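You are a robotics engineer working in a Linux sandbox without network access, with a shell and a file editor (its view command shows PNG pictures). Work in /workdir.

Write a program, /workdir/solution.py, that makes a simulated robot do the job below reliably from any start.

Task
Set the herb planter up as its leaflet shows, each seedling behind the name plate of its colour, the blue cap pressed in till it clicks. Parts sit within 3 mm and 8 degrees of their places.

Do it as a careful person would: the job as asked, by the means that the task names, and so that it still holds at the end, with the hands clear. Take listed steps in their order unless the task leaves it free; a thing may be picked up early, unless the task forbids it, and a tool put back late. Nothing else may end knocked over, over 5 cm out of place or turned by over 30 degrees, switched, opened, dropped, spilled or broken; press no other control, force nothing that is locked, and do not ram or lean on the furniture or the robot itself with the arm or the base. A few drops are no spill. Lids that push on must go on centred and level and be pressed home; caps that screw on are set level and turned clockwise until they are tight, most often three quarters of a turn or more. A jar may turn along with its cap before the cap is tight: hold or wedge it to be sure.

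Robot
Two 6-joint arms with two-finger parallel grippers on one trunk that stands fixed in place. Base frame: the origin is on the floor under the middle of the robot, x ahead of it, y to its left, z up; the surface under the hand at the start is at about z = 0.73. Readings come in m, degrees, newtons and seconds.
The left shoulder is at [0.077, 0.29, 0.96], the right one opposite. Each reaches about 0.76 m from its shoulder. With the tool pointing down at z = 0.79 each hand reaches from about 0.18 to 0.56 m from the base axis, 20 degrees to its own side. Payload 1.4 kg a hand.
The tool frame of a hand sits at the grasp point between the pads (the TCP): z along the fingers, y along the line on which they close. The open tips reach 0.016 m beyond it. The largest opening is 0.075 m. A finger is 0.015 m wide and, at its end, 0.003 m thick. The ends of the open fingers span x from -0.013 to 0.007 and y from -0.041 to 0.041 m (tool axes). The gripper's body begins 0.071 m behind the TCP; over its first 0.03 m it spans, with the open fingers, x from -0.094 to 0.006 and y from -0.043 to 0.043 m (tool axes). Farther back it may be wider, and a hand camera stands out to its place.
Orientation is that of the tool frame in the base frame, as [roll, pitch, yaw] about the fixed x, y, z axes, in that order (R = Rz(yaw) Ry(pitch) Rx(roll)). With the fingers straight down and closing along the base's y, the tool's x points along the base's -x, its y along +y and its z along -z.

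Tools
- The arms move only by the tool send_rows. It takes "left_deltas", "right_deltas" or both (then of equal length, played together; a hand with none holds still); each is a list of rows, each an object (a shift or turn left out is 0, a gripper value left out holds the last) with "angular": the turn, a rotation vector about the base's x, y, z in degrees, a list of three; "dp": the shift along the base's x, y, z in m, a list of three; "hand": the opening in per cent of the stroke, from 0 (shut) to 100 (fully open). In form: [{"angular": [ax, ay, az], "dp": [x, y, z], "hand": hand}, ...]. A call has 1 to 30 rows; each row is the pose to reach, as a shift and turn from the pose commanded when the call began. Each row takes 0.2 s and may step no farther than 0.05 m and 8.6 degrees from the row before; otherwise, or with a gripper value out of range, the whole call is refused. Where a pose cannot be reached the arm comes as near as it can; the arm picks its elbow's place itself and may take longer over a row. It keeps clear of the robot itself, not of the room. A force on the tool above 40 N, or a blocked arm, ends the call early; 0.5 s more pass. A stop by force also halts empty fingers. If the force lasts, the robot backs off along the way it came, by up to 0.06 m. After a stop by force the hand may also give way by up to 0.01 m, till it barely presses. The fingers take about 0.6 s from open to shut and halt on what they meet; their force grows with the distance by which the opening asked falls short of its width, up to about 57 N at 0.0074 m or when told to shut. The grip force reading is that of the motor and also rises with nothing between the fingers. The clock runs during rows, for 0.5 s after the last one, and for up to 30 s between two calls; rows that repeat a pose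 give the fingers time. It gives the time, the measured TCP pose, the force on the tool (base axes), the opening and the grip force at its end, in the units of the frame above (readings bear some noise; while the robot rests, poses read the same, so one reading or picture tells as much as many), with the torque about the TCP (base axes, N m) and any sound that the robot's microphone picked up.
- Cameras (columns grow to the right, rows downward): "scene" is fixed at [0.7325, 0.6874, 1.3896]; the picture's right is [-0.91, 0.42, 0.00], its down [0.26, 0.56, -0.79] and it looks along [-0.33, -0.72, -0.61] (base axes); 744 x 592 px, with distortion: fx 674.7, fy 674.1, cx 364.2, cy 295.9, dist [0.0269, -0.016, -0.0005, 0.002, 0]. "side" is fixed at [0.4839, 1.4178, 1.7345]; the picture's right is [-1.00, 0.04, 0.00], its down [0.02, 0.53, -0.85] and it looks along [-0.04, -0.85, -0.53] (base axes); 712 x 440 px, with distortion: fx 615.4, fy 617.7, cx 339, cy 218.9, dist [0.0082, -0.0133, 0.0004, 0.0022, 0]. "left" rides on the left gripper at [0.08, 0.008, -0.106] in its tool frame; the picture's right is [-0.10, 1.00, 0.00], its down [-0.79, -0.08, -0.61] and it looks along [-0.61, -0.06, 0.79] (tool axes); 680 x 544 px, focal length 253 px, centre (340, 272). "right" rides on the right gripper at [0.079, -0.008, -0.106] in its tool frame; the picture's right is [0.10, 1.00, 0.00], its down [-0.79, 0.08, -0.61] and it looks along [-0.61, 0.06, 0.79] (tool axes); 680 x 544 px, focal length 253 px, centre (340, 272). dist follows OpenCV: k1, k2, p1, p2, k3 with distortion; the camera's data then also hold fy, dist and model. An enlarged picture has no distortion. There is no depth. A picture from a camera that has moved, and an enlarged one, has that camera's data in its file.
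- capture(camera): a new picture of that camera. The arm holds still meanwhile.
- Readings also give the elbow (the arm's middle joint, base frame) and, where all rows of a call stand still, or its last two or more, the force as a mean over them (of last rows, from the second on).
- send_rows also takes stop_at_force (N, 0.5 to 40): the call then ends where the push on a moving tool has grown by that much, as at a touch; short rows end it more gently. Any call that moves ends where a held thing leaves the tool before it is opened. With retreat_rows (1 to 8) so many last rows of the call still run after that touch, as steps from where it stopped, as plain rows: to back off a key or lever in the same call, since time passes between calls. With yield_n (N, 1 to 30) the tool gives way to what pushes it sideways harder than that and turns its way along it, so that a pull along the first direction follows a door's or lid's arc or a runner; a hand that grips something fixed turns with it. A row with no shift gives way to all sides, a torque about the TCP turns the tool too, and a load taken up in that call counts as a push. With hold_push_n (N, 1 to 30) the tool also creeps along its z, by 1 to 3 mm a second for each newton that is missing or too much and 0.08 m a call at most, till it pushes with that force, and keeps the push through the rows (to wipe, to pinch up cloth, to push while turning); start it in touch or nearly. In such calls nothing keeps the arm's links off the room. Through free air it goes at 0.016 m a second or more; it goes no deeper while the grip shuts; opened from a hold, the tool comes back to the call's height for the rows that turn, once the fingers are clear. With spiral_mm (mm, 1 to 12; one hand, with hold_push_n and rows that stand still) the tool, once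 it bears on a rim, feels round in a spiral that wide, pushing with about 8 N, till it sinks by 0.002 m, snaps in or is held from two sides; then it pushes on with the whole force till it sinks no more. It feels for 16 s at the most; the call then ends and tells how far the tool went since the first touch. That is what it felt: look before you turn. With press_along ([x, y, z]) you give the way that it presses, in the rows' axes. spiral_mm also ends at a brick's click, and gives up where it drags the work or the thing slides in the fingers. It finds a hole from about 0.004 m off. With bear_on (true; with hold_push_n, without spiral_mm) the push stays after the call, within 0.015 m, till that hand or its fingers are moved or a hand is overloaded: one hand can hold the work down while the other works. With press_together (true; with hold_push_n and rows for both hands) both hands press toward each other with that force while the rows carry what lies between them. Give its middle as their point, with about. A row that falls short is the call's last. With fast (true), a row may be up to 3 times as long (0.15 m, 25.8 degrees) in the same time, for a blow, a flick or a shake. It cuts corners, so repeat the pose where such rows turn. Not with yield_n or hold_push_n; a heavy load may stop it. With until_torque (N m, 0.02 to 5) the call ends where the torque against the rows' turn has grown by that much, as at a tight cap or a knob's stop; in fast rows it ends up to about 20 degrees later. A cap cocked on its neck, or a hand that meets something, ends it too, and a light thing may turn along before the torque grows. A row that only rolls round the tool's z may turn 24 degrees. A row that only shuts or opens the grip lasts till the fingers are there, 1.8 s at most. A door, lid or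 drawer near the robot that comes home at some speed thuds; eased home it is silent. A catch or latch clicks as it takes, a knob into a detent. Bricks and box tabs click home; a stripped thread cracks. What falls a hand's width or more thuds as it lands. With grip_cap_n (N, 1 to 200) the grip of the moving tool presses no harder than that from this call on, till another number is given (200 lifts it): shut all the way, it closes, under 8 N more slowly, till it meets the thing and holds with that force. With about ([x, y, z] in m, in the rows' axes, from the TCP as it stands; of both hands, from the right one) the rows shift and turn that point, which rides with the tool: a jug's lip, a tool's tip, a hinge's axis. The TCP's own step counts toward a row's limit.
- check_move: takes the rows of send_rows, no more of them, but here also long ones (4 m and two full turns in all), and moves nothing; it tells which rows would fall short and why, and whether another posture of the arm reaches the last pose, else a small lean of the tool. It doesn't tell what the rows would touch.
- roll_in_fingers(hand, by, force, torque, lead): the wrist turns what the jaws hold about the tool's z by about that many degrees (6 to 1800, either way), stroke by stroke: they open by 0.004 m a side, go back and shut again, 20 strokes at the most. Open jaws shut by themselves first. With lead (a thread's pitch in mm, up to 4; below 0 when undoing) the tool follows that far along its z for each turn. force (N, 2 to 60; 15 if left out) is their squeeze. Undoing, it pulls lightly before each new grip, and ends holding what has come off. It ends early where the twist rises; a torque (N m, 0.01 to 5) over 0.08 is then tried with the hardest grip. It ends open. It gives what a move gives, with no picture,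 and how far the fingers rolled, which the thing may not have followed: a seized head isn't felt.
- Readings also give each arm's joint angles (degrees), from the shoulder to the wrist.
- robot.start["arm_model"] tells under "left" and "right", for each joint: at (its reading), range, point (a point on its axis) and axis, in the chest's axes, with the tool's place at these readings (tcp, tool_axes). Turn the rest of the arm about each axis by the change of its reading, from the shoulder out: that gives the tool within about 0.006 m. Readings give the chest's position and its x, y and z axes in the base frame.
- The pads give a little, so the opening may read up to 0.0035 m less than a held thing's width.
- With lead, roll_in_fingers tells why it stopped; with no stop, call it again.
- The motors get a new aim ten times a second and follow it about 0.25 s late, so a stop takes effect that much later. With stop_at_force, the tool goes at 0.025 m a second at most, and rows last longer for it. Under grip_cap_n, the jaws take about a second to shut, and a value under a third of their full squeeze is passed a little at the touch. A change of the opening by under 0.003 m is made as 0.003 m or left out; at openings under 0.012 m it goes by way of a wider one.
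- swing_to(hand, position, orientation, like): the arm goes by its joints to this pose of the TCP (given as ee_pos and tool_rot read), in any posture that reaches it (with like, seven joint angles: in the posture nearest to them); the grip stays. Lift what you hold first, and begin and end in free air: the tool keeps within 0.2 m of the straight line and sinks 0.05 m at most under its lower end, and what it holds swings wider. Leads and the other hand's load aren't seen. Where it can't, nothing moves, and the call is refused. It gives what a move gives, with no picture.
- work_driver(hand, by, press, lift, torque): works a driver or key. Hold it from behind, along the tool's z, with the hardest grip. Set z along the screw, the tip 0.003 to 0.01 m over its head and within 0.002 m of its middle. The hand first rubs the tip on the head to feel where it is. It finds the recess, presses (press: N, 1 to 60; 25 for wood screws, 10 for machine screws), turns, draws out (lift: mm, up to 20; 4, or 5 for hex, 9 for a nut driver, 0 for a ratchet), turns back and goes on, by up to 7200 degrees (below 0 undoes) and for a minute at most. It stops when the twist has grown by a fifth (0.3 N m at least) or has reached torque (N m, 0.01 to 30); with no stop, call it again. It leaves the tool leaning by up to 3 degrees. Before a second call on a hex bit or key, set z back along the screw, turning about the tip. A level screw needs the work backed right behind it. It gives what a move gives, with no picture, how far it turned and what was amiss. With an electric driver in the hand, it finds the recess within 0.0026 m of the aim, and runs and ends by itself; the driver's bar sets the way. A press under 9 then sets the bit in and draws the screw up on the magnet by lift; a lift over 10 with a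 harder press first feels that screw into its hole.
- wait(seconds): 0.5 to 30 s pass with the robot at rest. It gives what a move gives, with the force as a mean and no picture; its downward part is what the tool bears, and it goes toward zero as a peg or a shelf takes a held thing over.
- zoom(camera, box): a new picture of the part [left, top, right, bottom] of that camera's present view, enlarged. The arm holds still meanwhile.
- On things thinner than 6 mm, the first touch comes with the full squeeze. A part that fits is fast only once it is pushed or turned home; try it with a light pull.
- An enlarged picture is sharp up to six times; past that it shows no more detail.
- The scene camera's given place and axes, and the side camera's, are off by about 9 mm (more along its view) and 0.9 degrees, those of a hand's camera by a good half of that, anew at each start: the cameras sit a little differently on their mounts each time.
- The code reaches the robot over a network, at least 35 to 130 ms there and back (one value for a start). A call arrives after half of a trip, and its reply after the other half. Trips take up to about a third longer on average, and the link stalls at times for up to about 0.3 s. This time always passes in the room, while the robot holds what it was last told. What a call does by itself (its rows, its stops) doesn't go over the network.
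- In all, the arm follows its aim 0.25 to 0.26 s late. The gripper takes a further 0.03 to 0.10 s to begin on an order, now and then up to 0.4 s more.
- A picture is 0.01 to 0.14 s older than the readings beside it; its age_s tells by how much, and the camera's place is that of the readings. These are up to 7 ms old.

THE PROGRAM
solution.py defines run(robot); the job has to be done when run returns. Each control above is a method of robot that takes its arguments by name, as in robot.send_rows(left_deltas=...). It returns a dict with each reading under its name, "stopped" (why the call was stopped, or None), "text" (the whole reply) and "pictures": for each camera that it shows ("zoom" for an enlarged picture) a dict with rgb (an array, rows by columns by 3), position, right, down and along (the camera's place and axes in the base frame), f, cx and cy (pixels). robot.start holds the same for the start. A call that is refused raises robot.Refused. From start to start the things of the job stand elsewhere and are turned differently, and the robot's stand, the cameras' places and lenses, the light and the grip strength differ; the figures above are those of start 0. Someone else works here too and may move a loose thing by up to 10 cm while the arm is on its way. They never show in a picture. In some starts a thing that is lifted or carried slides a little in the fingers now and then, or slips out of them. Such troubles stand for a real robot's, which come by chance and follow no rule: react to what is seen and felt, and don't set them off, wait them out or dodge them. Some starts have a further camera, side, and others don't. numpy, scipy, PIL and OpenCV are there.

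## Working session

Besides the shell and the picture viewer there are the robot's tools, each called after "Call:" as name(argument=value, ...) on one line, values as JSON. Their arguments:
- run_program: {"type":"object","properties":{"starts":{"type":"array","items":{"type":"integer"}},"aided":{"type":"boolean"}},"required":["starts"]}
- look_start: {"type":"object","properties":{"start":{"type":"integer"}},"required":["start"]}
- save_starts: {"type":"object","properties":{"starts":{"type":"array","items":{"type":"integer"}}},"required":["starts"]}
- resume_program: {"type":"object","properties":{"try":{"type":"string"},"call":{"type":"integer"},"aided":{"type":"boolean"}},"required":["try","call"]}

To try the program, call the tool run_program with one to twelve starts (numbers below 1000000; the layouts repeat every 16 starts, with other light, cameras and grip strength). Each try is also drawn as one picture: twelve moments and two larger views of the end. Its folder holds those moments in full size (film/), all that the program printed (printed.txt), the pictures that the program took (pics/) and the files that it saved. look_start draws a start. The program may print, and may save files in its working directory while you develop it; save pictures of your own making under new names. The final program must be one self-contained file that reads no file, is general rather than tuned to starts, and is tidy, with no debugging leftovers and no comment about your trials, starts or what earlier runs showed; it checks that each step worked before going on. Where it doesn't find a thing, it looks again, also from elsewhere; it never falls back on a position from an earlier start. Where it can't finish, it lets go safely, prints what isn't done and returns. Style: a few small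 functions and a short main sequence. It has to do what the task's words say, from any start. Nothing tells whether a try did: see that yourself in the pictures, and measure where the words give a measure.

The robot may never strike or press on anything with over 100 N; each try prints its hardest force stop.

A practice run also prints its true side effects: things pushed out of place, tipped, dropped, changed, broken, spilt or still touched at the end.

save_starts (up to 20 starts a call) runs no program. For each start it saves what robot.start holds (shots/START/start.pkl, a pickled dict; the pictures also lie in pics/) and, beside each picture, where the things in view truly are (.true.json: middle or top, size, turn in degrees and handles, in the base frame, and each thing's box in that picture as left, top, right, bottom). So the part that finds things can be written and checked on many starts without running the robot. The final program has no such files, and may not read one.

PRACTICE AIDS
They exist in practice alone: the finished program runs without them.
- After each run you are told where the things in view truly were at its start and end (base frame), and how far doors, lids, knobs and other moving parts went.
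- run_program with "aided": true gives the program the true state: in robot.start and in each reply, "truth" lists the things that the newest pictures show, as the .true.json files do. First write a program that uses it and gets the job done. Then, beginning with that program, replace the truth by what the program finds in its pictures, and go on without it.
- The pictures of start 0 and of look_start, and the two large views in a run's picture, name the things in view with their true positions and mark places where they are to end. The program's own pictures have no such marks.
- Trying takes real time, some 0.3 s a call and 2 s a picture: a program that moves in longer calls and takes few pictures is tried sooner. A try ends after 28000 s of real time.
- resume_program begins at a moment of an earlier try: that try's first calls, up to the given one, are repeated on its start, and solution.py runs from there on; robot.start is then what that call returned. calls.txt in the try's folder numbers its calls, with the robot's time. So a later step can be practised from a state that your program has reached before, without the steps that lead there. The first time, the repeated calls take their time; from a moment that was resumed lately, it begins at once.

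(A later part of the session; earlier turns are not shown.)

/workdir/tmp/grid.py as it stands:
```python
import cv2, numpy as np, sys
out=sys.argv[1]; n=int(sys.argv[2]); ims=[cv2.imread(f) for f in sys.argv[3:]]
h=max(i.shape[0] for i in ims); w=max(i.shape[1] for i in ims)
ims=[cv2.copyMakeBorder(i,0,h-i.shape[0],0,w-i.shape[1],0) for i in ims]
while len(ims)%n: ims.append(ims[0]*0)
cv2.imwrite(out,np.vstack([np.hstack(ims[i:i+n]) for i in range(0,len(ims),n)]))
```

Call:
run_program(starts=[0])

```text
start 0: the program ran to its end; ended at 32 s after 37 calls; force stops 0; side effects: none; picture: runs/003_start0/film.png
truly, at the start (base frame, m): planter lid middle [0.541, -0.115, 0.738], turned 41.0 degrees; growing cup middle [0.648, 0.197, 0.752], turned 88.0 degrees; basil seedling middle [0.34, -0.168, 0.772], turned 163.0 degrees; basil name plate middle [0.321, 0.049, 0.754], turned -138.0 degrees; growing cup middle [0.548, 0.158, 0.752], turned -19.0 degrees; chives seedling middle [0.415, -0.271, 0.772], turned -166.0 degrees; chives name plate middle [0.432, 0.15, 0.754], turned -138.0 degrees; growing cup middle [0.712, 0.023, 0.752], turned 175.0 degrees; thyme seedling middle [0.284, -0.136, 0.772], turned -150.0 degrees; thyme name plate middle [0.376, 0.1, 0.754], turned -138.0 degrees; dipstick middle [0.282, -0.018, 0.77], turned -126.0 degrees; filler cap middle [0.217, -0.115, 0.74], turned 85.0 degrees; label rack middle [0.376, 0.1, 0.738], turned -138.0 degrees; dipstick block middle [0.282, -0.018, 0.744], turned -126.0 degrees; planter trough middle [0.464, -0.026, 0.761], turned -135.0 degrees; wooden tray middle [0.17, -0.339, 0.747], turned -135.0 degrees
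truly, at the end (base frame, m): planter lid middle [0.541, -0.115, 0.738], turned 41.0 degrees; growing cup middle [0.648, 0.197, 0.752], turned 88.0 degrees; basil seedling middle [0.34, -0.168, 0.772], turned 163.0 degrees; basil name plate middle [0.321, 0.049, 0.754], turned -138.0 degrees; growing cup middle [0.548, 0.158, 0.752], turned -19.0 degrees; chives seedling middle [0.415, -0.271, 0.772], turned -166.0 degrees; chives name plate middle [0.432, 0.15, 0.754], turned -138.0 degrees; growing cup middle [0.712, 0.023, 0.752], turned 175.0 degrees; thyme seedling middle [0.284, -0.136, 0.772], turned -150.0 degrees; thyme name plate middle [0.376, 0.1, 0.754], turned -138.0 degrees; dipstick middle [0.282, -0.018, 0.77], turned -126.0 degrees; filler cap middle [0.217, -0.115, 0.74], turned 85.0 degrees; label rack middle [0.376, 0.1, 0.738], turned -138.0 degrees; planter trough middle [0.464, -0.026, 0.761], turned -135.0 degrees; dipstick block middle [0.282, -0.018, 0.744], turned -126.0 degrees; wooden tray middle [0.17, -0.339, 0.747], turned -135.0 degrees
None [] t 0.4
left asked [-1.  0.  0.] [0. 0. 0.] err [-1.6  0.7  0.3] [ 0.1  0.1 -0.1] [7.2, -5.2, 0.2] None [] t 0.4
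left asked [0. 2. 0.] [0. 0. 0.] err [ 0.2 -0.8 -0.1] [-0.1 -0.1  0.1] [5.5, -2.5, 0.8] None [] t 0.4
left asked [0. 2. 0.] [0. 0. 0.] err [ 0.2  0.  -0.8] [ 0.  -0.   0.3] [7.1, -6.2, -0.4] None [] t 0.4
left asked [0. 2. 0.] [0. 0. 0.] err [-0.5  0.   0.2] [0.1 0.1 0.1] [7.8, -4.7, -0.3] None [] t 0.7
left asked [ 0. -2.  0.] [0. 0. 0.] err [1.6 0.1 1.1] [-0.3 -0.4 -0.1] [-2.8, 2.6, -2.2] None [] t 0.7
left asked [ 0. -2.  0.] [0. 0. 0.] err [0.2 0.1 1.5] [-0.1 -0.3 -0.2] [-5.3, 4.8, -2.6] None [] t 0.4
left asked [ 0. -2.  0.] [0. 0. 0.] err [-0.2  0.1  0.2] [-0.1 -0.1 -0.1] [-6.1, 4.4, -1.2] None [] t 0.4
left asked [0. 0. 2.] [0. 0. 0.] err [ 1.1 -0.9  0.1] [-0.1 -0.2 -0.1] [-7.0, 6.2, -0.9] None [] t 0.4
left asked [0. 0. 2.] [0. 0. 0.] err [ 0.8 -0.5  0.3] [0. 0. 0.] [-7.1, 5.8, -1.9] None [] t 0.6
left asked [0. 0. 2.] [0. 0. 0.] err [0.1 0.3 0. ] [-0.  -0.   0.1] [-7.6, 5.0, -2.3] None [] t 0.6
left asked [0. 0. 2.] [0. 0. 0.] err [-0.6  0.  -0.5] [ 0.   0.1 -0.1] [-4.4, 3.0, -2.2] None [] t 1.1
left asked [ 0.  0. -2.] [0. 0. 0.] err [-0.4  0.9  1.5] [0.2 0.2 0.1] [1.1, -1.6, 2.3] None [] t 0.5
left asked [ 0.  0. -2.] [0. 0. 0.] err [-0.5 -0.3 -0.3] [ 0.1  0.2 -0.1] [-5.2, 4.2, 0.1] None [] t 0.4
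left asked [ 0.  0. -2.] [0. 0. 0.] err [ 0.  -0.1  0.1] [0. 0. 0.] [1.8, -0.4, 1.5] None [] t 0.4
left asked [ 0.  0. -2.] [0. 0. 0.] err [-0.1  0.  -0.6] [0. 0. 0.] [1.4, -0.5, 2.4] None [] t 0.4
left asked [ 0.  0. -2.] [0. 0. 0.] err [-0.9  1.  -0.7] [0.1 0.3 0. ] [0.2, 0.3, -0.1] None [] t 0.4
{'stopped': None, 'text': 'left hand would fall short: row 1 (row 1: joint 4 at its end (1 is at the shoulder); short by 0.329 m and 0.0 degrees; no clear posture reaches the last pose from here)', 'left hand would fall short': 'row 1 (row 1: joint 4 at its end (1 is at the shoulder); short by 0.329 m and 0.0 degrees; no clear posture reaches the last pose from here)', 'pictures': {}}
left asked [31.4 16.   0.9] [-29.2 -29.    0.9] err [-7.9  6.1 -7. ] [1.4 2.1 1.1] [4.5, -1.4, -0.3] None [] t 1.1
left asked [ 7.9 -6.1  7. ] [-1.4 -2.1 -1.1] err [ 4.7 -3.2  2.8] [-0.8 -1.3  0.1] [0.3, -0.2, -0.6] None [] t 0.4
left asked [-4.7  3.2 -2.8] [ 0.8  1.3 -0.1] err [ 3.9 -4.8  3.1] [-1.1 -1.3 -0.4] [1.9, -1.6, -0.5] None [] t 0.7
snap left None 0.8 ['stopped', 'text', 'taken', 'pictures']
snap scene None 0.9 ['stopped', 'text', 'taken', 'pictures']
```

```bash
cd /workdir; head -45 runs/003_start0/printed.txt | cut -c1-200; head -8 runs/003_start0/calls.txt | cut -c1-200; cd runs/003_start0/pics; ls; python3 ../../../tmp/grid.py /workdir/tmp/a.png 2 001_left.png 002_scene.png 004_left.png 005_scene.png
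```

```text
/workdir/runs/003_start0 True 2 3.13.15 (main, Aug  5 2026, 12:25:43) [GCC 15.3.0]
right asked [ -17.5 -359.2   23.4] [ -0.2   0.6 -30.6] err [ 1.1 -0.5 -0.5] [-0.7 -0.3 -0.8] [-3.1, 1.4, -2.6] None [] t 2.2
clock: 3.2
left_ee_pos: [0.3085, 0.1282, 0.9565]
left_tool_rot: [-179.4, 0.2, 179.4]
left_wrist_force: [0.0, 0.3, 0.0]
left_wrist_torque: [0.0, -0.03, 0.0]
left_finger_gap: 0.075
left_grasp_force: 0.0
left_joint angles: [30.3, 14.5, 0.0, 93.6, 71.5, 89.6, 29.7]
left_elbow: [0.1339, 0.2569, 1.216]
right_ee_pos: [0.2511, -0.4205, 0.9995]
right_tool_rot: [-179.5, 0.6, 149.2]
right_wrist_force: [-3.1, 1.4, -2.6]
right_wrist_torque: [-0.04, -0.02, -0.03]
right_finger_gap: 0.075
right_grasp_force: 0.2
right_joint angles: [-31.7, -0.9, 0.0, 101.0, 79.3, 90.5, -0.9]
right_elbow: [0.0731, -0.308, 1.224]
right joints allow a turn about the tool's z of: [130.0, -120.0]
chest position: [0.0002, -0.0001, 0.96]
chest axes: [[1.0, 0.0, 0.0], [0.0, 1.0, 0.0], [0.0, 0.0, 1.0]]
left asked [111.5 -48.2 -56.5] [  0.6  -0.  -44.4] err [ 0.3 -2.7 -1. ] [-0.8 -0.6  1.8] [-4.5, 3.6, -1.1] None [] t 1.1
left asked [-0.3  2.7  1. ] [ 0.8  0.6 -1.8] err [-0.8  0.6  0.3] [ 0.2  0.1 -1. ] [-3.3, 2.4, -1.0] None [] t 1.1
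left asked [ 0.8 -0.6 -0.3] [-0.2 -0.1  1. ] err [1.7 1.2 1. ] [ 0.2  0.1 -0.9] [-7.1, 4.7, -2.2] None [] t 0.4
snap left None 0.6 ['stopped', 'text', 'taken', 'pictures']
snap scene None 0.9 ['stopped', 'text', 'taken', 'pictures']
snap side None 0.7 ['stopped', 'text', 'taken', 'pictures']
left asked [1. 0. 0.] [0. 0. 0.] err [-0.9  0.   0.2] [ 0.1  0.1 -0. ] [-8.1, 5.6, -0.9] None [] t 0.5
left asked [1. 0. 0.] [0. 0. 0.] err [ 0.1  0.2 -1. ] [-0.1  0.1  0.1] [-7.5, 2.8, -0.9] None [] t 0.5
left asked [1. 0. 0.] [0. 0. 0.] err [0.8 0.1 0.9] [0.1 0.1 0.1] [-7.5, 3.9, -0.9] None [] t 0.4
left asked [1. 0. 0.] [0. 0. 0.] err [-0.5  0.2  0.1] [0. 0. 0.] [-7.6, 4.4, -1.5] None [] t 0.4
left asked [-1.  0.  0.] [0. 0. 0.] err [ 0.2  0.2 -0.2] [ 0.1  0.1 -0. ] [2.9, -2.4, 1.3] None [] t 0.4
left asked [-1.  0.  0.] [0. 0. 0.] err [1. 0. 0.] [0. 0. 0.] [1.7, -1.4, 0.8] None [] t 0.4
left asked [-1.  0.  0.] [0. 0. 0.] err [-2.3  0.8 -2.2] [ 0.4  0.6 -0.1] [8.4, -5.6, 0.3] None [] t 0.7
left asked [-1.  0.  0.] [0. 0. 0.] err [0.1 0.7 0. ] [ 0.1  0.1 -0. ] [8.3, -5.3, 0.9] None [] t 0.4
left asked [-1.  0.  0.] [0. 0. 0.] err [-1.6  0.7  0.3] [ 0.1  0.1 -0.1] [7.2, -5.2, 0.2] None [] t 0.4
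left asked [0. 2. 0.] [0. 0. 0.] err [ 0.2 -0.8 -0.1] [-0.1 -0.1  0.1] [5.5, -2.5, 0.8] None [] t 0.4
left asked [0. 2. 0.] [0. 0. 0.] err [ 0.2  0.  -0.8] [ 0.  -0.   0.3] [7.1, -6.2, -0.4] None [] t 0.4
left asked [0. 2. 0.] [0. 0. 0.] err [-0.5  0.   0.2] [0.1 0.1 0.1] [7.8, -4.7, -0.3] None [] t 0.7
left asked [ 0. -2.  0.] [0. 0. 0.] err [1.6 0.1 1.1] [-0.3 -0.4 -0.1] [-2.8, 2.6, -2.2] None [] t 0.7
left asked [ 0. -2.  0.] [0. 0. 0.] err [0.2 0.1 1.5] [-0.1 -0.3 -0.2] [-5.3, 4.8, -2.6] None [] t 0.4
left asked [ 0. -2.  0.] [0. 0. 0.] err [-0.2  0.1  0.2] [-0.1 -0.1 -0.1] [-6.1, 4.4, -1.2] None [] t 0.4
left asked [0. 0. 2.] [0. 0. 0.] err [ 1.1 -0.9  0.1] [-0.1 -0.2 -0.1] [-7.0, 6.2, -0.9] None [] t 0.4
left asked [0. 0. 2.] [0. 0. 0.] err [ 0.8 -0.5  0.3] [0. 0. 0.] [-7.1, 5.8, -1.9] None [] t 0.6
1 3.2 s send_rows
2 5.3 s send_rows
3 6.1 s send_rows
4 7.0 s send_rows
5 7.1 s capture
6 7.3 s capture
7 7.4 s capture
8 8.3 s send_rows
000_left.json
000_left.png
000_right.json
000_right.png
000_scene.json
000_scene.png
000_side.json
000_side.png
006_left.json
006_left.png
007_scene.json
007_scene.png
008_side.json
008_side.png
041_left.json
041_left.png
042_scene.json
042_scene.png[ WARN:0@0.006] global loadsave.cpp:275 findDecoder imread_('001_left.png'): can't open/read file: check file path/integrity
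[ WARN:0@0.006] global loadsave.cpp:275 findDecoder imread_('002_scene.png'): can't open/read file: check file path/integrity
[ WARN:0@0.006] global loadsave.cpp:275 findDecoder imread_('004_left.png'): can't open/read file: check file path/integrity
[ WARN:0@0.006] global loadsave.cpp:275 findDecoder imread_('005_scene.png'): can't open/read file: check file path/integrity
Traceback (most recent call last):
  File "/workdir/runs/003_start0/pics/../../../tmp/grid.py", line 3, in <module>
    h=max(i.shape[0] for i in ims); w=max(i.shape[1] for i in ims)
  File "/workdir/runs/003_start0/pics/../../../tmp/grid.py", line 3, in <genexpr>
    h=max(i.shape[0] for i in ims); w=max(i.shape[1] for i in ims)
          ^^^^^^^
AttributeError: 'NoneType' object has no attribute 'shape'
```

View /workdir/tmp/a.png

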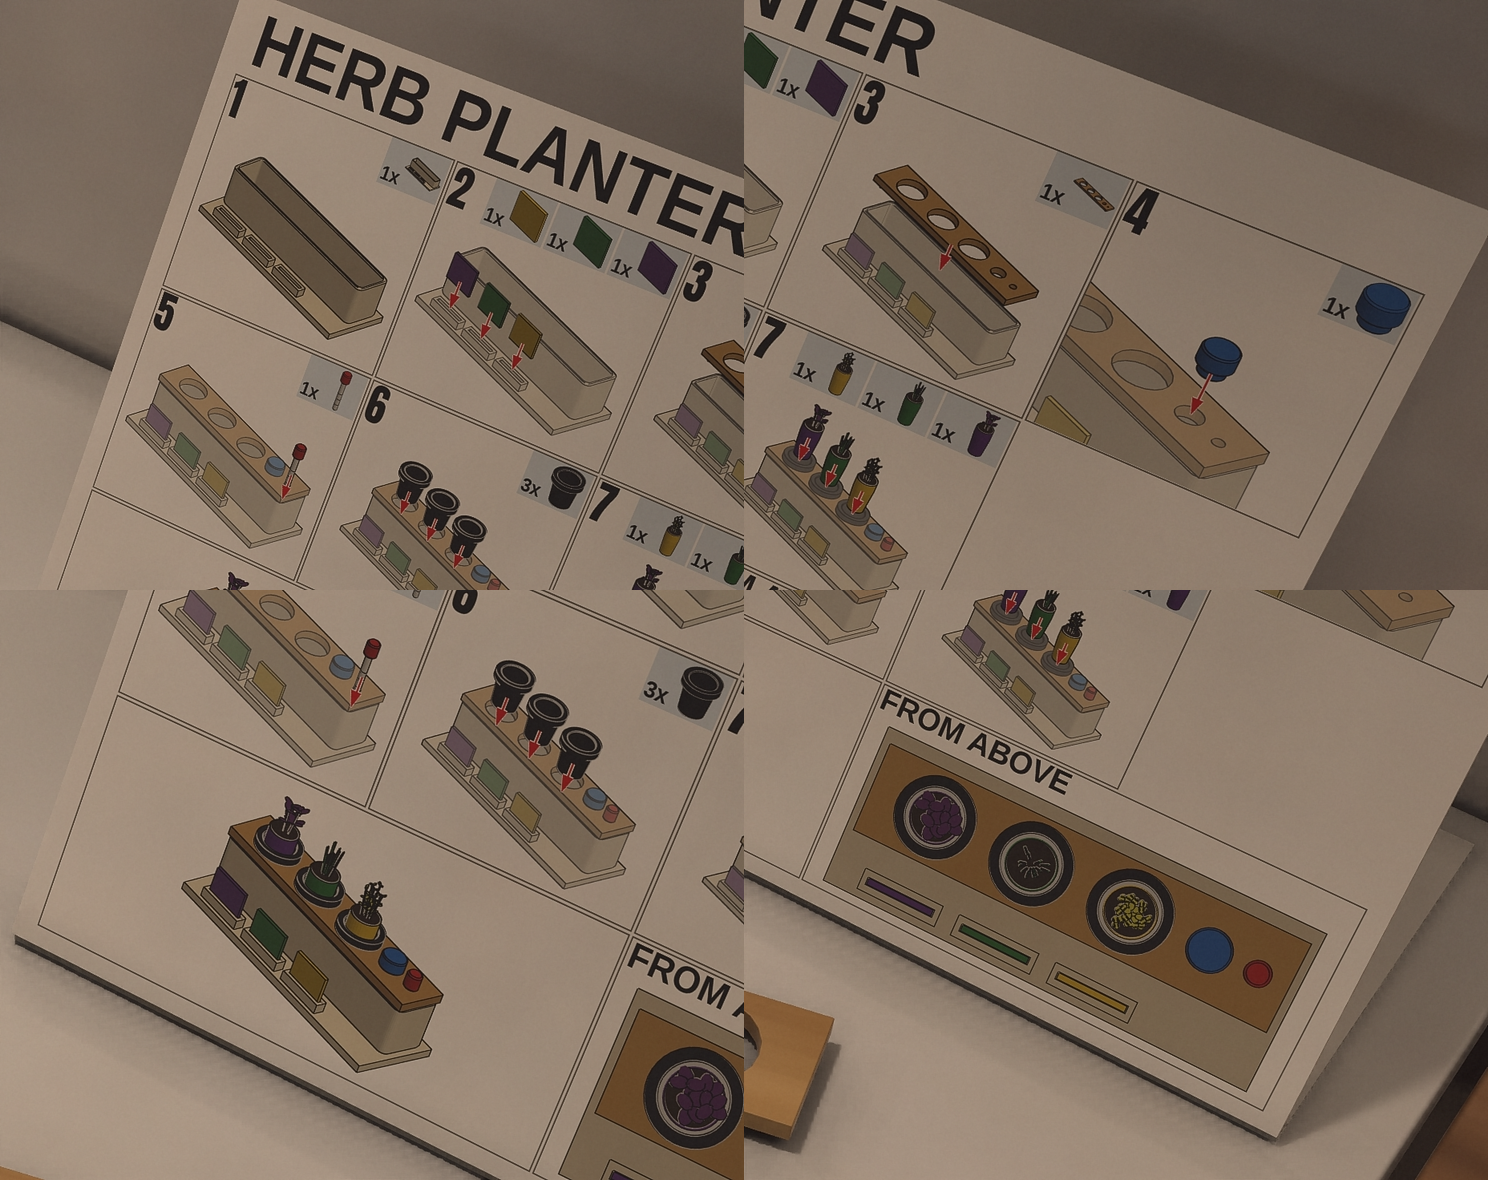

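```bash
cd /workdir/runs/003_start0/pics; rm /workdir/tmp/a.png; python3 ../../../tmp/grid.py /workdir/tmp/a.png 2 006_left.png 007_scene.png 041_left.png 042_scene.png
```

```text
(no output)
```

View /workdir/tmp/a.png

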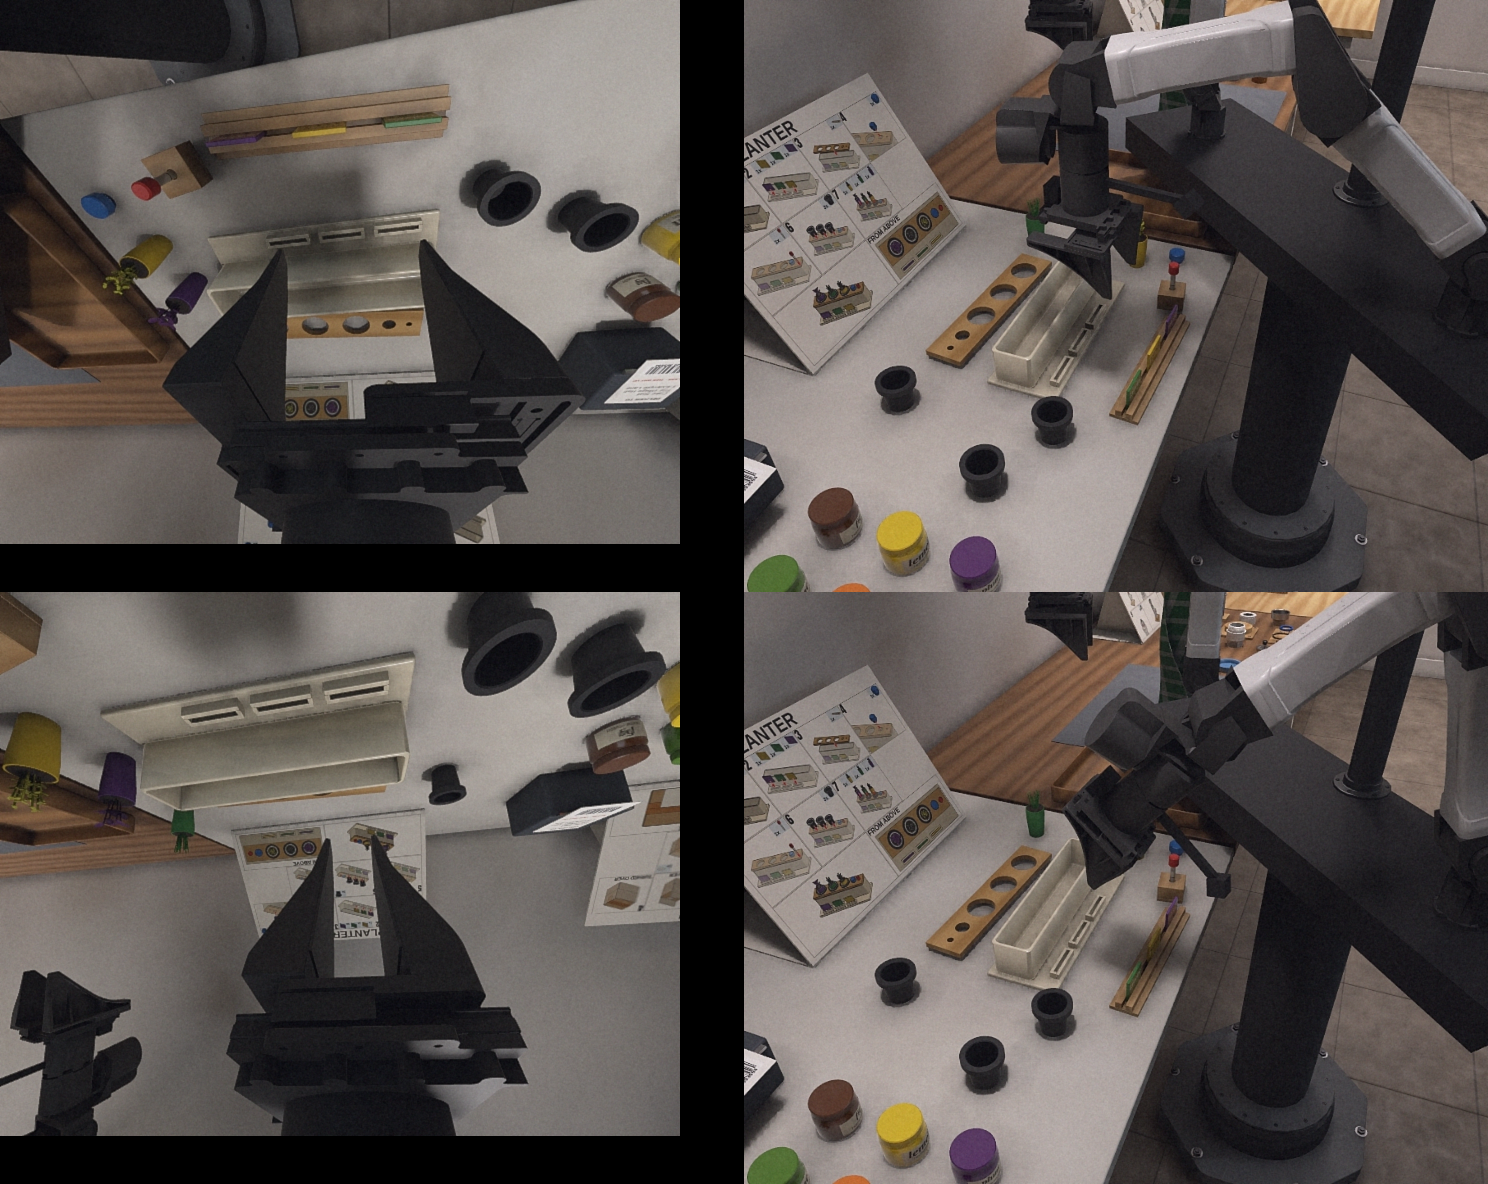

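```bash
cd /workdir; mkdir -p dev
cat > dev/base.py <<'E'
import numpy as np, cv2, pickle, os, sys, time
from scipy.spatial.transform import Rotation as Rot
def toolR(az, lean):
    return (Rot.from_euler('z',az,degrees=True)*Rot.from_euler('y',180-lean,degrees=True)).as_matrix()
def proj(p,P):
    q=(np.atleast_2d(P)-p['position'])@np.array([p['right'],p['down'],p['along']]).T
    return q[:,:2]/q[:,2:]*p['f']+[p['cx'],p['cy']], q[:,2]
class Dev:
    def __init__(s,robot):
        s.robot=robot; s.r=robot.start; s.log=[]
    def pose(s,h):
        r=s.r; return np.array(r[h+'_ee_pos']), Rot.from_euler('xyz',r[h+'_tool_rot'],degrees=True).as_matrix()
    def go(s,h,p,R,hand=None,n=None,hold=0,quiet=False,**kw):
        p0,R0=s.pose(h); dp=np.array(p)-p0; w=Rot.from_matrix(R@R0.T).as_rotvec(degrees=True)
        n=n or min(30,max(1,int(np.ceil(max(np.linalg.norm(dp)/.03,np.linalg.norm(w)/7)))))
        rows=[dict(dp=list(dp*min(k/n,1)),angular=list(w*min(k/n,1))) for k in range(1,n+1+hold)]
        if hand is not None:
            for r in rows: r['hand']=hand
        r=s.robot.send_rows(**{h+'_deltas':rows},**kw); s.r=r
        p1,R1=s.pose(h)
        if not quiet: print(h,'asked',np.round(dp*1000,1),np.round(w,1),'err',np.round((p1-p)*1000,1),np.round(Rot.from_matrix(R1@R.T).as_rotvec(degrees=True),1),r[h+'_wrist_force'],r['stopped'])
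        return r
    def snap(s,cam,box=None,tag=''):
        r=s.robot.capture(camera=cam) if box is None else s.robot.zoom(camera=cam,box=[float(b) for b in box])
        pic=list(r['pictures'].values())[0]
        s.log.append(dict(tag=tag,cam=cam,box=box,pic=pic,truth=r.get('truth'),read={k:v for k,v in s.r.items() if k!='pictures'}))
        return pic
    def zoom_on(s,cam,pic,P,size,tag):
        uv,z=proj(pic,P); u,v=uv[0]; H,W=pic['rgb'].shape[:2]
        h=max(size/2*pic['f']/z[0],H/12)
        if z[0]<0 or not(0<u<W and 0<v<H): return
        return s.snap(cam,[max(0,u-h*W/H),max(0,v-h),min(W,u+h*W/H),min(H,v+h)],tag)
    def save(s): pickle.dump(s.log,open('log.pkl','wb'))
E
cat > dev/exp.py <<'E'
from base import *
def run(robot):
    d=Dev(robot)
    d.go('right',[.2,-.5,1.05],toolR(-50,0)); d.go('left',[.2,.5,1.05],toolR(50,0))
    pic=d.snap('scene',tag='all')
    T=d.log[-1]['truth']
    print(T[:2] if isinstance(T,list) else list(T))
    for t in T:
        if 'jar' in t['name'] or 'tray' in t['name'] or 'block' in t['name']: continue
        d.zoom_on('scene',pic,t['centre'],max(t['size'])*(1.0 if max(t['size'])>.2 else 1.3),t['name'])
        if t['name'] in('planter trough','planter lid'):
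            a=np.radians(t['yaw'])
            for k in(-.08,.08): d.zoom_on('scene',pic,np.array(t['centre'])+k*np.array([np.cos(a),np.sin(a),0]),.14,t['name'])
    d.save()
E
cat > solution.py <<'E'
import sys
sys.path.insert(0,'/workdir/dev')
from exp import run
E
```

```text
(no output)
```

Call:
run_program(starts=[4,13,14,15], aided=true)

```text
start 4: the program ran to its end; ended at 7 s after 18 calls; force stops 0; side effects: none; picture: runs/004_start4/film.png
truly, at the start (base frame, m): planter lid middle [0.626, 0.033, 0.738], turned -38.0 degrees; growing cup middle [0.242, 0.07, 0.752], turned 48.0 degrees; basil seedling middle [0.663, -0.143, 0.772], turned -50.0 degrees; basil name plate middle [0.427, -0.11, 0.754], turned -32.0 degrees; growing cup middle [0.403, 0.156, 0.752], turned 139.0 degrees; chives seedling middle [0.728, -0.18, 0.772], turned -151.0 degrees; chives name plate middle [0.3, -0.031, 0.754], turned -32.0 degrees; growing cup middle [0.31, 0.111, 0.752], turned -69.0 degrees; thyme seedling middle [0.678, -0.225, 0.772], turned -59.0 degrees; thyme name plate middle [0.363, -0.07, 0.754], turned -32.0 degrees; dipstick middle [0.499, -0.219, 0.77], turned -48.0 degrees; filler cap middle [0.551, -0.271, 0.74], turned -78.0 degrees; label rack middle [0.363, -0.07, 0.738], turned -32.0 degrees; dipstick block middle [0.499, -0.219, 0.744], turned -48.0 degrees; plum jar middle [0.187, 0.194, 0.753], turned -63.0 degrees; lemon jar middle [0.247, 0.255, 0.753], turned -45.0 degrees
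truly, at the end (base frame, m): planter lid middle [0.626, 0.033, 0.738], turned -38.0 degrees; growing cup middle [0.242, 0.07, 0.752], turned 48.0 degrees; basil seedling middle [0.663, -0.143, 0.772], turned -50.0 degrees; basil name plate middle [0.427, -0.11, 0.754], turned -32.0 degrees; growing cup middle [0.403, 0.156, 0.752], turned 139.0 degrees; chives seedling middle [0.728, -0.18, 0.772], turned -151.0 degrees; chives name plate middle [0.3, -0.031, 0.754], turned -32.0 degrees; growing cup middle [0.31, 0.111, 0.752], turned -69.0 degrees; thyme seedling middle [0.678, -0.225, 0.772], turned -59.0 degrees; thyme name plate middle [0.363, -0.07, 0.754], turned -32.0 degrees; dipstick middle [0.499, -0.219, 0.77], turned -48.0 degrees; filler cap middle [0.551, -0.271, 0.74], turned -78.0 degrees; address label middle [0.368, 0.424, 0.805], turned -45.0 degrees; lime jar middle [0.247, 0.375, 0.753], turned -36.0 degrees; apricot jar middle [0.187, 0.315, 0.753], turned -54.0 degrees; fig jar middle [0.308, 0.315, 0.753], turned -27.0 degrees
right asked [-157.8 -332.2   93.7] [ -0.2   0.5 -50.5] err [ 25.2  49.7 -15.8] [-0.9 -0.4  7.1] [-3.0, 2.4, -2.0] None
left asked [-108.9  372.4   66.9] [ 0.5  0.4 50.6] err [ 23.  -79.4 -16.4] [  0.7  -0.1 -10.3] [-1.6, -2.0, -2.5] None
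[{'name': 'planter lid', 'centre': [0.626, 0.033, 0.738], 'size': [0.27, 0.058, 0.016], 'yaw': -38.0, 'tilt': 0, 'foot_top_z': [0.73, 0.746]}, {'name': 'growing cup', 'centre': [0.242, 0.07, 0.752], 'size': [0.051, 0.051, 0.044], 'yaw': 48.0, 'tilt': 0, 'foot_top_z': [0.73, 0.774]}]

start 13: the program ran to its end; ended at 7 s after 17 calls; force stops 0; side effects: none; picture: runs/004_start13/film.png
truly, at the start (base frame, m): planter lid middle [0.585, -0.151, 0.738], turned 36.0 degrees; growing cup middle [0.599, 0.225, 0.752], turned -54.0 degrees; basil seedling middle [0.317, -0.216, 0.772], turned -138.0 degrees; basil name plate middle [0.366, 0.035, 0.754], turned -137.0 degrees; growing cup middle [0.695, 0.111, 0.752], turned -116.0 degrees; chives seedling middle [0.368, -0.192, 0.772], turned -148.0 degrees; chives name plate middle [0.475, 0.138, 0.754], turned -137.0 degrees; growing cup middle [0.747, 0.019, 0.752], turned 21.0 degrees; thyme seedling middle [0.319, -0.135, 0.772], turned -150.0 degrees; thyme name plate middle [0.421, 0.087, 0.754], turned -137.0 degrees; dipstick middle [0.272, -0.048, 0.77], turned -130.0 degrees; filler cap middle [0.246, -0.138, 0.74], turned -155.0 degrees; label rack middle [0.421, 0.087, 0.738], turned -137.0 degrees; dipstick block middle [0.272, -0.048, 0.744], turned -130.0 degrees; planter trough middle [0.464, -0.026, 0.761], turned -135.0 degrees; wooden tray middle [0.17, -0.339, 0.747], turned -135.0 degrees
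truly, at the end (base frame, m): planter lid middle [0.585, -0.151, 0.738], turned 36.0 degrees; growing cup middle [0.599, 0.225, 0.752], turned -54.0 degrees; basil seedling middle [0.317, -0.216, 0.772], turned -138.0 degrees; basil name plate middle [0.366, 0.035, 0.754], turned -137.0 degrees; growing cup middle [0.695, 0.111, 0.752], turned -116.0 degrees; chives seedling middle [0.368, -0.192, 0.772], turned -148.0 degrees; chives name plate middle [0.475, 0.138, 0.754], turned -137.0 degrees; growing cup middle [0.747, 0.019, 0.752], turned 21.0 degrees; thyme seedling middle [0.319, -0.135, 0.772], turned -150.0 degrees; thyme name plate middle [0.421, 0.087, 0.754], turned -137.0 degrees; dipstick middle [0.272, -0.048, 0.77], turned -130.0 degrees; filler cap middle [0.246, -0.138, 0.74], turned -155.0 degrees; wooden tray middle [0.17, -0.339, 0.747], turned -135.0 degrees; dipstick block middle [0.272, -0.048, 0.744], turned -130.0 degrees
right asked [ -64.4 -422.6   37.1] [  0.2   0.7 -50.5] err [ 31.9 195.4 -20.2] [-0.8 -0.8 22.9] [2.3, -0.1, 2.1] None
left asked [-107.4  370.8   93.5] [ 0.5  0.4 50.5] err [ 16.3 -51.8 -15.8] [ 0.6 -0.1 -6.7] [-1.3, -0.6, -1.9] None
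[{'name': 'planter lid', 'centre': [0.585, -0.151, 0.738], 'size': [0.27, 0.058, 0.016], 'yaw': 36.0, 'tilt': 0, 'foot_top_z': [0.73, 0.746]}, {'name': 'growing cup', 'centre': [0.599, 0.225, 0.752], 'size': [0.051, 0.051, 0.044], 'yaw': -54.0, 'tilt': 0, 'foot_top_z': [0.73, 0.774]}]

start 14: the program ran to its end; ended at 7 s after 18 calls; force stops 0; side effects: none; picture: runs/004_start14/film.png
truly, at the start (base frame, m): planter lid middle [0.63, 0.162, 0.738], turned 161.0 degrees; growing cup middle [0.321, 0.142, 0.752], turned -22.0 degrees; basil seedling middle [0.677, -0.07, 0.772], turned 136.0 degrees; basil name plate middle [0.431, -0.077, 0.754], turned -40.0 degrees; growing cup middle [0.398, 0.315, 0.752], turned 107.0 degrees; chives seedling middle [0.723, -0.026, 0.772], turned 45.0 degrees; chives name plate middle [0.317, 0.02, 0.754], turned -40.0 degrees; growing cup middle [0.268, 0.22, 0.752], turned -89.0 degrees; thyme seedling middle [0.618, -0.116, 0.772], turned -16.0 degrees; thyme name plate middle [0.374, -0.029, 0.754], turned -40.0 degrees; dipstick middle [0.522, -0.172, 0.77], turned -50.0 degrees; filler cap middle [0.58, -0.226, 0.74], turned -65.0 degrees; label rack middle [0.374, -0.029, 0.738], turned -40.0 degrees; dipstick block middle [0.522, -0.172, 0.744], turned -50.0 degrees; plum jar middle [0.187, 0.265, 0.753], turned -63.0 degrees; lemon jar middle [0.247, 0.325, 0.753], turned -45.0 degrees
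truly, at the end (base frame, m): planter lid middle [0.63, 0.162, 0.738], turned 161.0 degrees; growing cup middle [0.321, 0.142, 0.752], turned -22.0 degrees; basil seedling middle [0.677, -0.07, 0.772], turned 136.0 degrees; basil name plate middle [0.431, -0.077, 0.754], turned -40.0 degrees; growing cup middle [0.398, 0.315, 0.752], turned 107.0 degrees; chives seedling middle [0.723, -0.026, 0.772], turned 45.0 degrees; chives name plate middle [0.317, 0.02, 0.754], turned -40.0 degrees; growing cup middle [0.268, 0.22, 0.752], turned -89.0 degrees; thyme seedling middle [0.618, -0.116, 0.772], turned -16.0 degrees; thyme name plate middle [0.374, -0.029, 0.754], turned -40.0 degrees; dipstick middle [0.522, -0.172, 0.77], turned -50.0 degrees; filler cap middle [0.58, -0.226, 0.74], turned -65.0 degrees; address label middle [0.368, 0.495, 0.805], turned -45.0 degrees; lime jar middle [0.247, 0.445, 0.753], turned -36.0 degrees; apricot jar middle [0.187, 0.385, 0.753], turned -54.0 degrees; fig jar middle [0.308, 0.385, 0.753], turned -27.0 degrees
right asked [-113.7 -384.7   93.3] [ -0.4   0.3 -50.5] err [ 16.9  53.7 -15.9] [-0.5 -0.2  6.7] [-2.8, 2.8, -3.4] None
left asked [-107.7  371.4   49. ] [ 0.5  0.4 50.5] err [ 22.9 -82.6 -16.8] [  0.4  -0.1 -10.9] [-3.1, -2.4, -2.9] None
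[{'name': 'planter lid', 'centre': [0.63, 0.162, 0.738], 'size': [0.27, 0.058, 0.016], 'yaw': 161.0, 'tilt': 0, 'foot_top_z': [0.73, 0.746]}, {'name': 'growing cup', 'centre': [0.321, 0.142, 0.752], 'size': [0.051, 0.051, 0.044], 'yaw': -22.0, 'tilt': 0, 'foot_top_z': [0.73, 0.774]}]

start 15: the program ran to its end; ended at 7 s after 17 calls; force stops 0; side effects: none; picture: runs/004_start15/film.png
truly, at the start (base frame, m): planter lid middle [0.593, -0.086, 0.738], turned -144.0 degrees; growing cup middle [0.541, 0.181, 0.752], turned 42.0 degrees; basil seedling middle [0.32, -0.205, 0.772], turned -107.0 degrees; basil name plate middle [0.355, 0.014, 0.754], turned -126.0 degrees; growing cup middle [0.773, 0.079, 0.752], turned -21.0 degrees; chives seedling middle [0.388, -0.218, 0.772], turned 148.0 degrees; chives name plate middle [0.442, 0.136, 0.754], turned -126.0 degrees; growing cup middle [0.606, 0.213, 0.752], turned 44.0 degrees; thyme seedling middle [0.301, -0.119, 0.772], turned -156.0 degrees; thyme name plate middle [0.398, 0.075, 0.754], turned -126.0 degrees; dipstick middle [0.288, -0.032, 0.77], turned -137.0 degrees; filler cap middle [0.225, -0.115, 0.74], turned -26.0 degrees; dipstick block middle [0.288, -0.032, 0.744], turned -137.0 degrees; planter trough middle [0.464, -0.026, 0.761], turned -135.0 degrees; label rack middle [0.398, 0.075, 0.738], turned -126.0 degrees; wooden tray middle [0.17, -0.339, 0.747], turned -135.0 degrees
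truly, at the end (base frame, m): planter lid middle [0.593, -0.086, 0.738], turned -144.0 degrees; growing cup middle [0.541, 0.181, 0.752], turned 42.0 degrees; basil seedling middle [0.32, -0.205, 0.772], turned -107.0 degrees; basil name plate middle [0.355, 0.014, 0.754], turned -126.0 degrees; growing cup middle [0.773, 0.079, 0.752], turned -21.0 degrees; chives seedling middle [0.388, -0.218, 0.772], turned 148.0 degrees; chives name plate middle [0.442, 0.136, 0.754], turned -126.0 degrees; growing cup middle [0.606, 0.213, 0.752], turned 44.0 degrees; thyme seedling middle [0.301, -0.119, 0.772], turned -156.0 degrees; thyme name plate middle [0.398, 0.075, 0.754], turned -126.0 degrees; dipstick middle [0.288, -0.032, 0.77], turned -137.0 degrees; filler cap middle [0.225, -0.115, 0.74], turned -26.0 degrees; wooden tray middle [0.17, -0.339, 0.747], turned -135.0 degrees
right asked [-123.2 -411.9   93.2] [  0.1   0.4 -50.4] err [ 19.8  63.6 -16.2] [-0.9 -0.3  7.2] [-2.4, 2.9, -2.2] None
left asked [-107.4  371.1   48.1] [ 0.6  0.4 50.6] err [  32.3 -112.6  -18.1] [  0.4  -0.3 -15.1] [-3.2, -2.0, -2.9] None
[{'name': 'planter lid', 'centre': [0.593, -0.086, 0.738], 'size': [0.27, 0.058, 0.016], 'yaw': -144.0, 'tilt': 0, 'foot_top_z': [0.73, 0.746]}, {'name': 'growing cup', 'centre': [0.541, 0.181, 0.752], 'size': [0.051, 0.051, 0.044], 'yaw': 42.0, 'tilt': 0, 'foot_top_z': [0.73, 0.774]}]
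```

```bash
cd /workdir; python3 - <<'E'
import pickle,cv2,numpy as np
L=pickle.load(open('runs/004_start15/log.pkl','rb'))
print([l['tag'] for l in L])
sel=[]
for tag,k in (('planter trough',1),('planter trough',2),('growing cup',0),('thyme seedling',0),('dipstick',0),('filler cap',0)):
    im=[l for l in L if l['tag']==tag][k]['pic']['rgb'][:,:,::-1]
    im=(255*(im/255.)**.7).astype(np.uint8)
    sel.append(im if 'trough' in tag else im[:,186:558])
cv2.imwrite('tmp/a.png',np.vstack([np.hstack(sel[:2]),np.hstack(sel[2:])]))
E
```

```text
['all', 'planter lid', 'planter lid', 'planter lid', 'growing cup', 'basil seedling', 'basil name plate', 'growing cup', 'chives seedling', 'chives name plate', 'growing cup', 'thyme seedling', 'thyme name plate', 'dipstick', 'filler cap']Traceback (most recent call last):
  File "<stdin>", line 6, in <module>
IndexError: list index out of range
```

View /workdir/tmp/a.png

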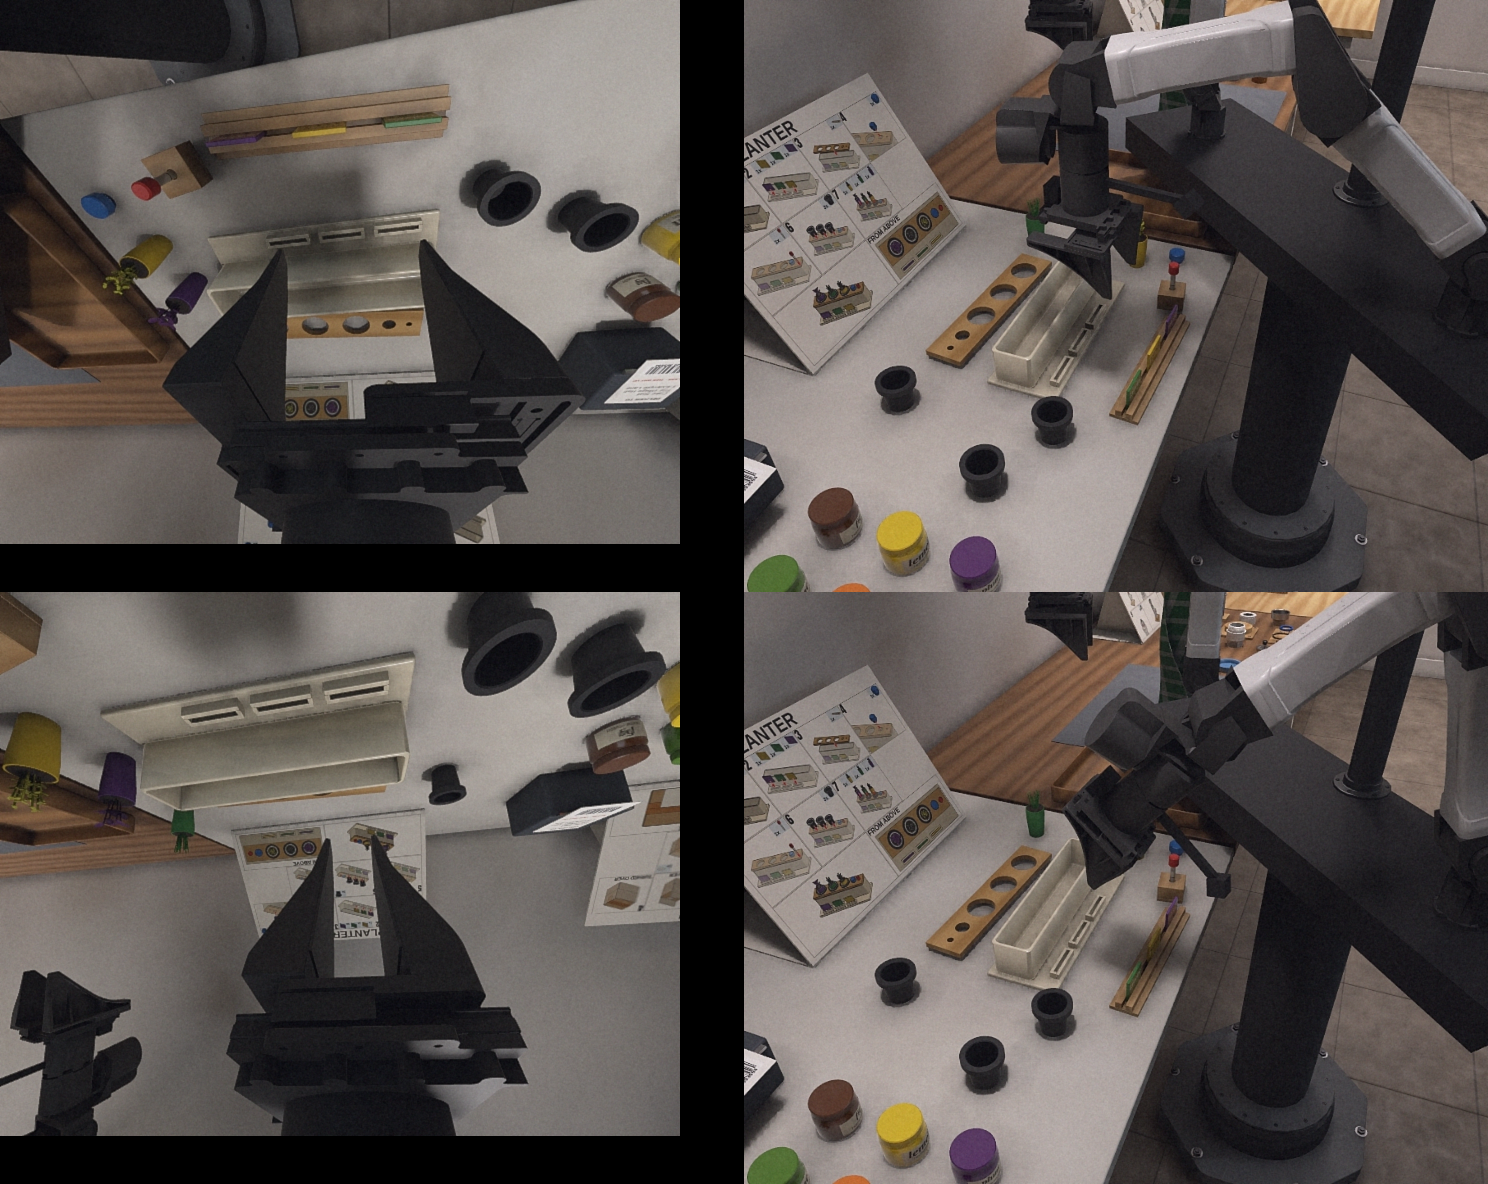

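```bash
cd /workdir; rm -f tmp/a.png; python3 - <<'E'
import pickle,cv2,numpy as np
im=cv2.imread('runs/002_start11/leaf_d.png')
src=np.float32([[888-744,727-590],[1327-744,935-590],[1246-744,1091-590],[825-744,852-590]])
S=4.8; M=10
dst=np.float32([[M,M],[280+M,M],[280+M,104+M],[M,104+M]])*S
w=cv2.warpPerspective(im,cv2.getPerspectiveTransform(src,dst),(int(300*S),int(124*S)),flags=cv2.INTER_CUBIC)
w=(255*(w/255.)**.7).astype(np.uint8)
for x in range(-140,141,10):
    u=int((x+140+M)*S); cv2.line(w,(u,0),(u,12),(0,0,255)); cv2.putText(w,str(x),(u-14,26),0,.38,(0,0,200))
    for y in range(-50,51,10): cv2.circle(w,(u,int((52-y+M)*S)),1,(0,0,255),-1)
for y in range(-50,51,10): cv2.putText(w,str(y),(2,int((52-y+M)*S)+4),0,.4,(0,0,200))
L=pickle.load(open('runs/004_start15/log.pkl','rb'))
sel=[]
for tag,k in (('growing cup',0),('thyme seedling',0),('dipstick',0),('filler cap',0)):
    im=[l for l in L if l['tag']==tag][k]['pic']['rgb'][:,:,::-1]
    im=(255*(im/255.)**.7).astype(np.uint8)
    sel.append(im[:,192:552])
cv2.imwrite('tmp/a.png',np.vstack([w,np.hstack(sel)])); print('ok')
E
```

```text
ok
```

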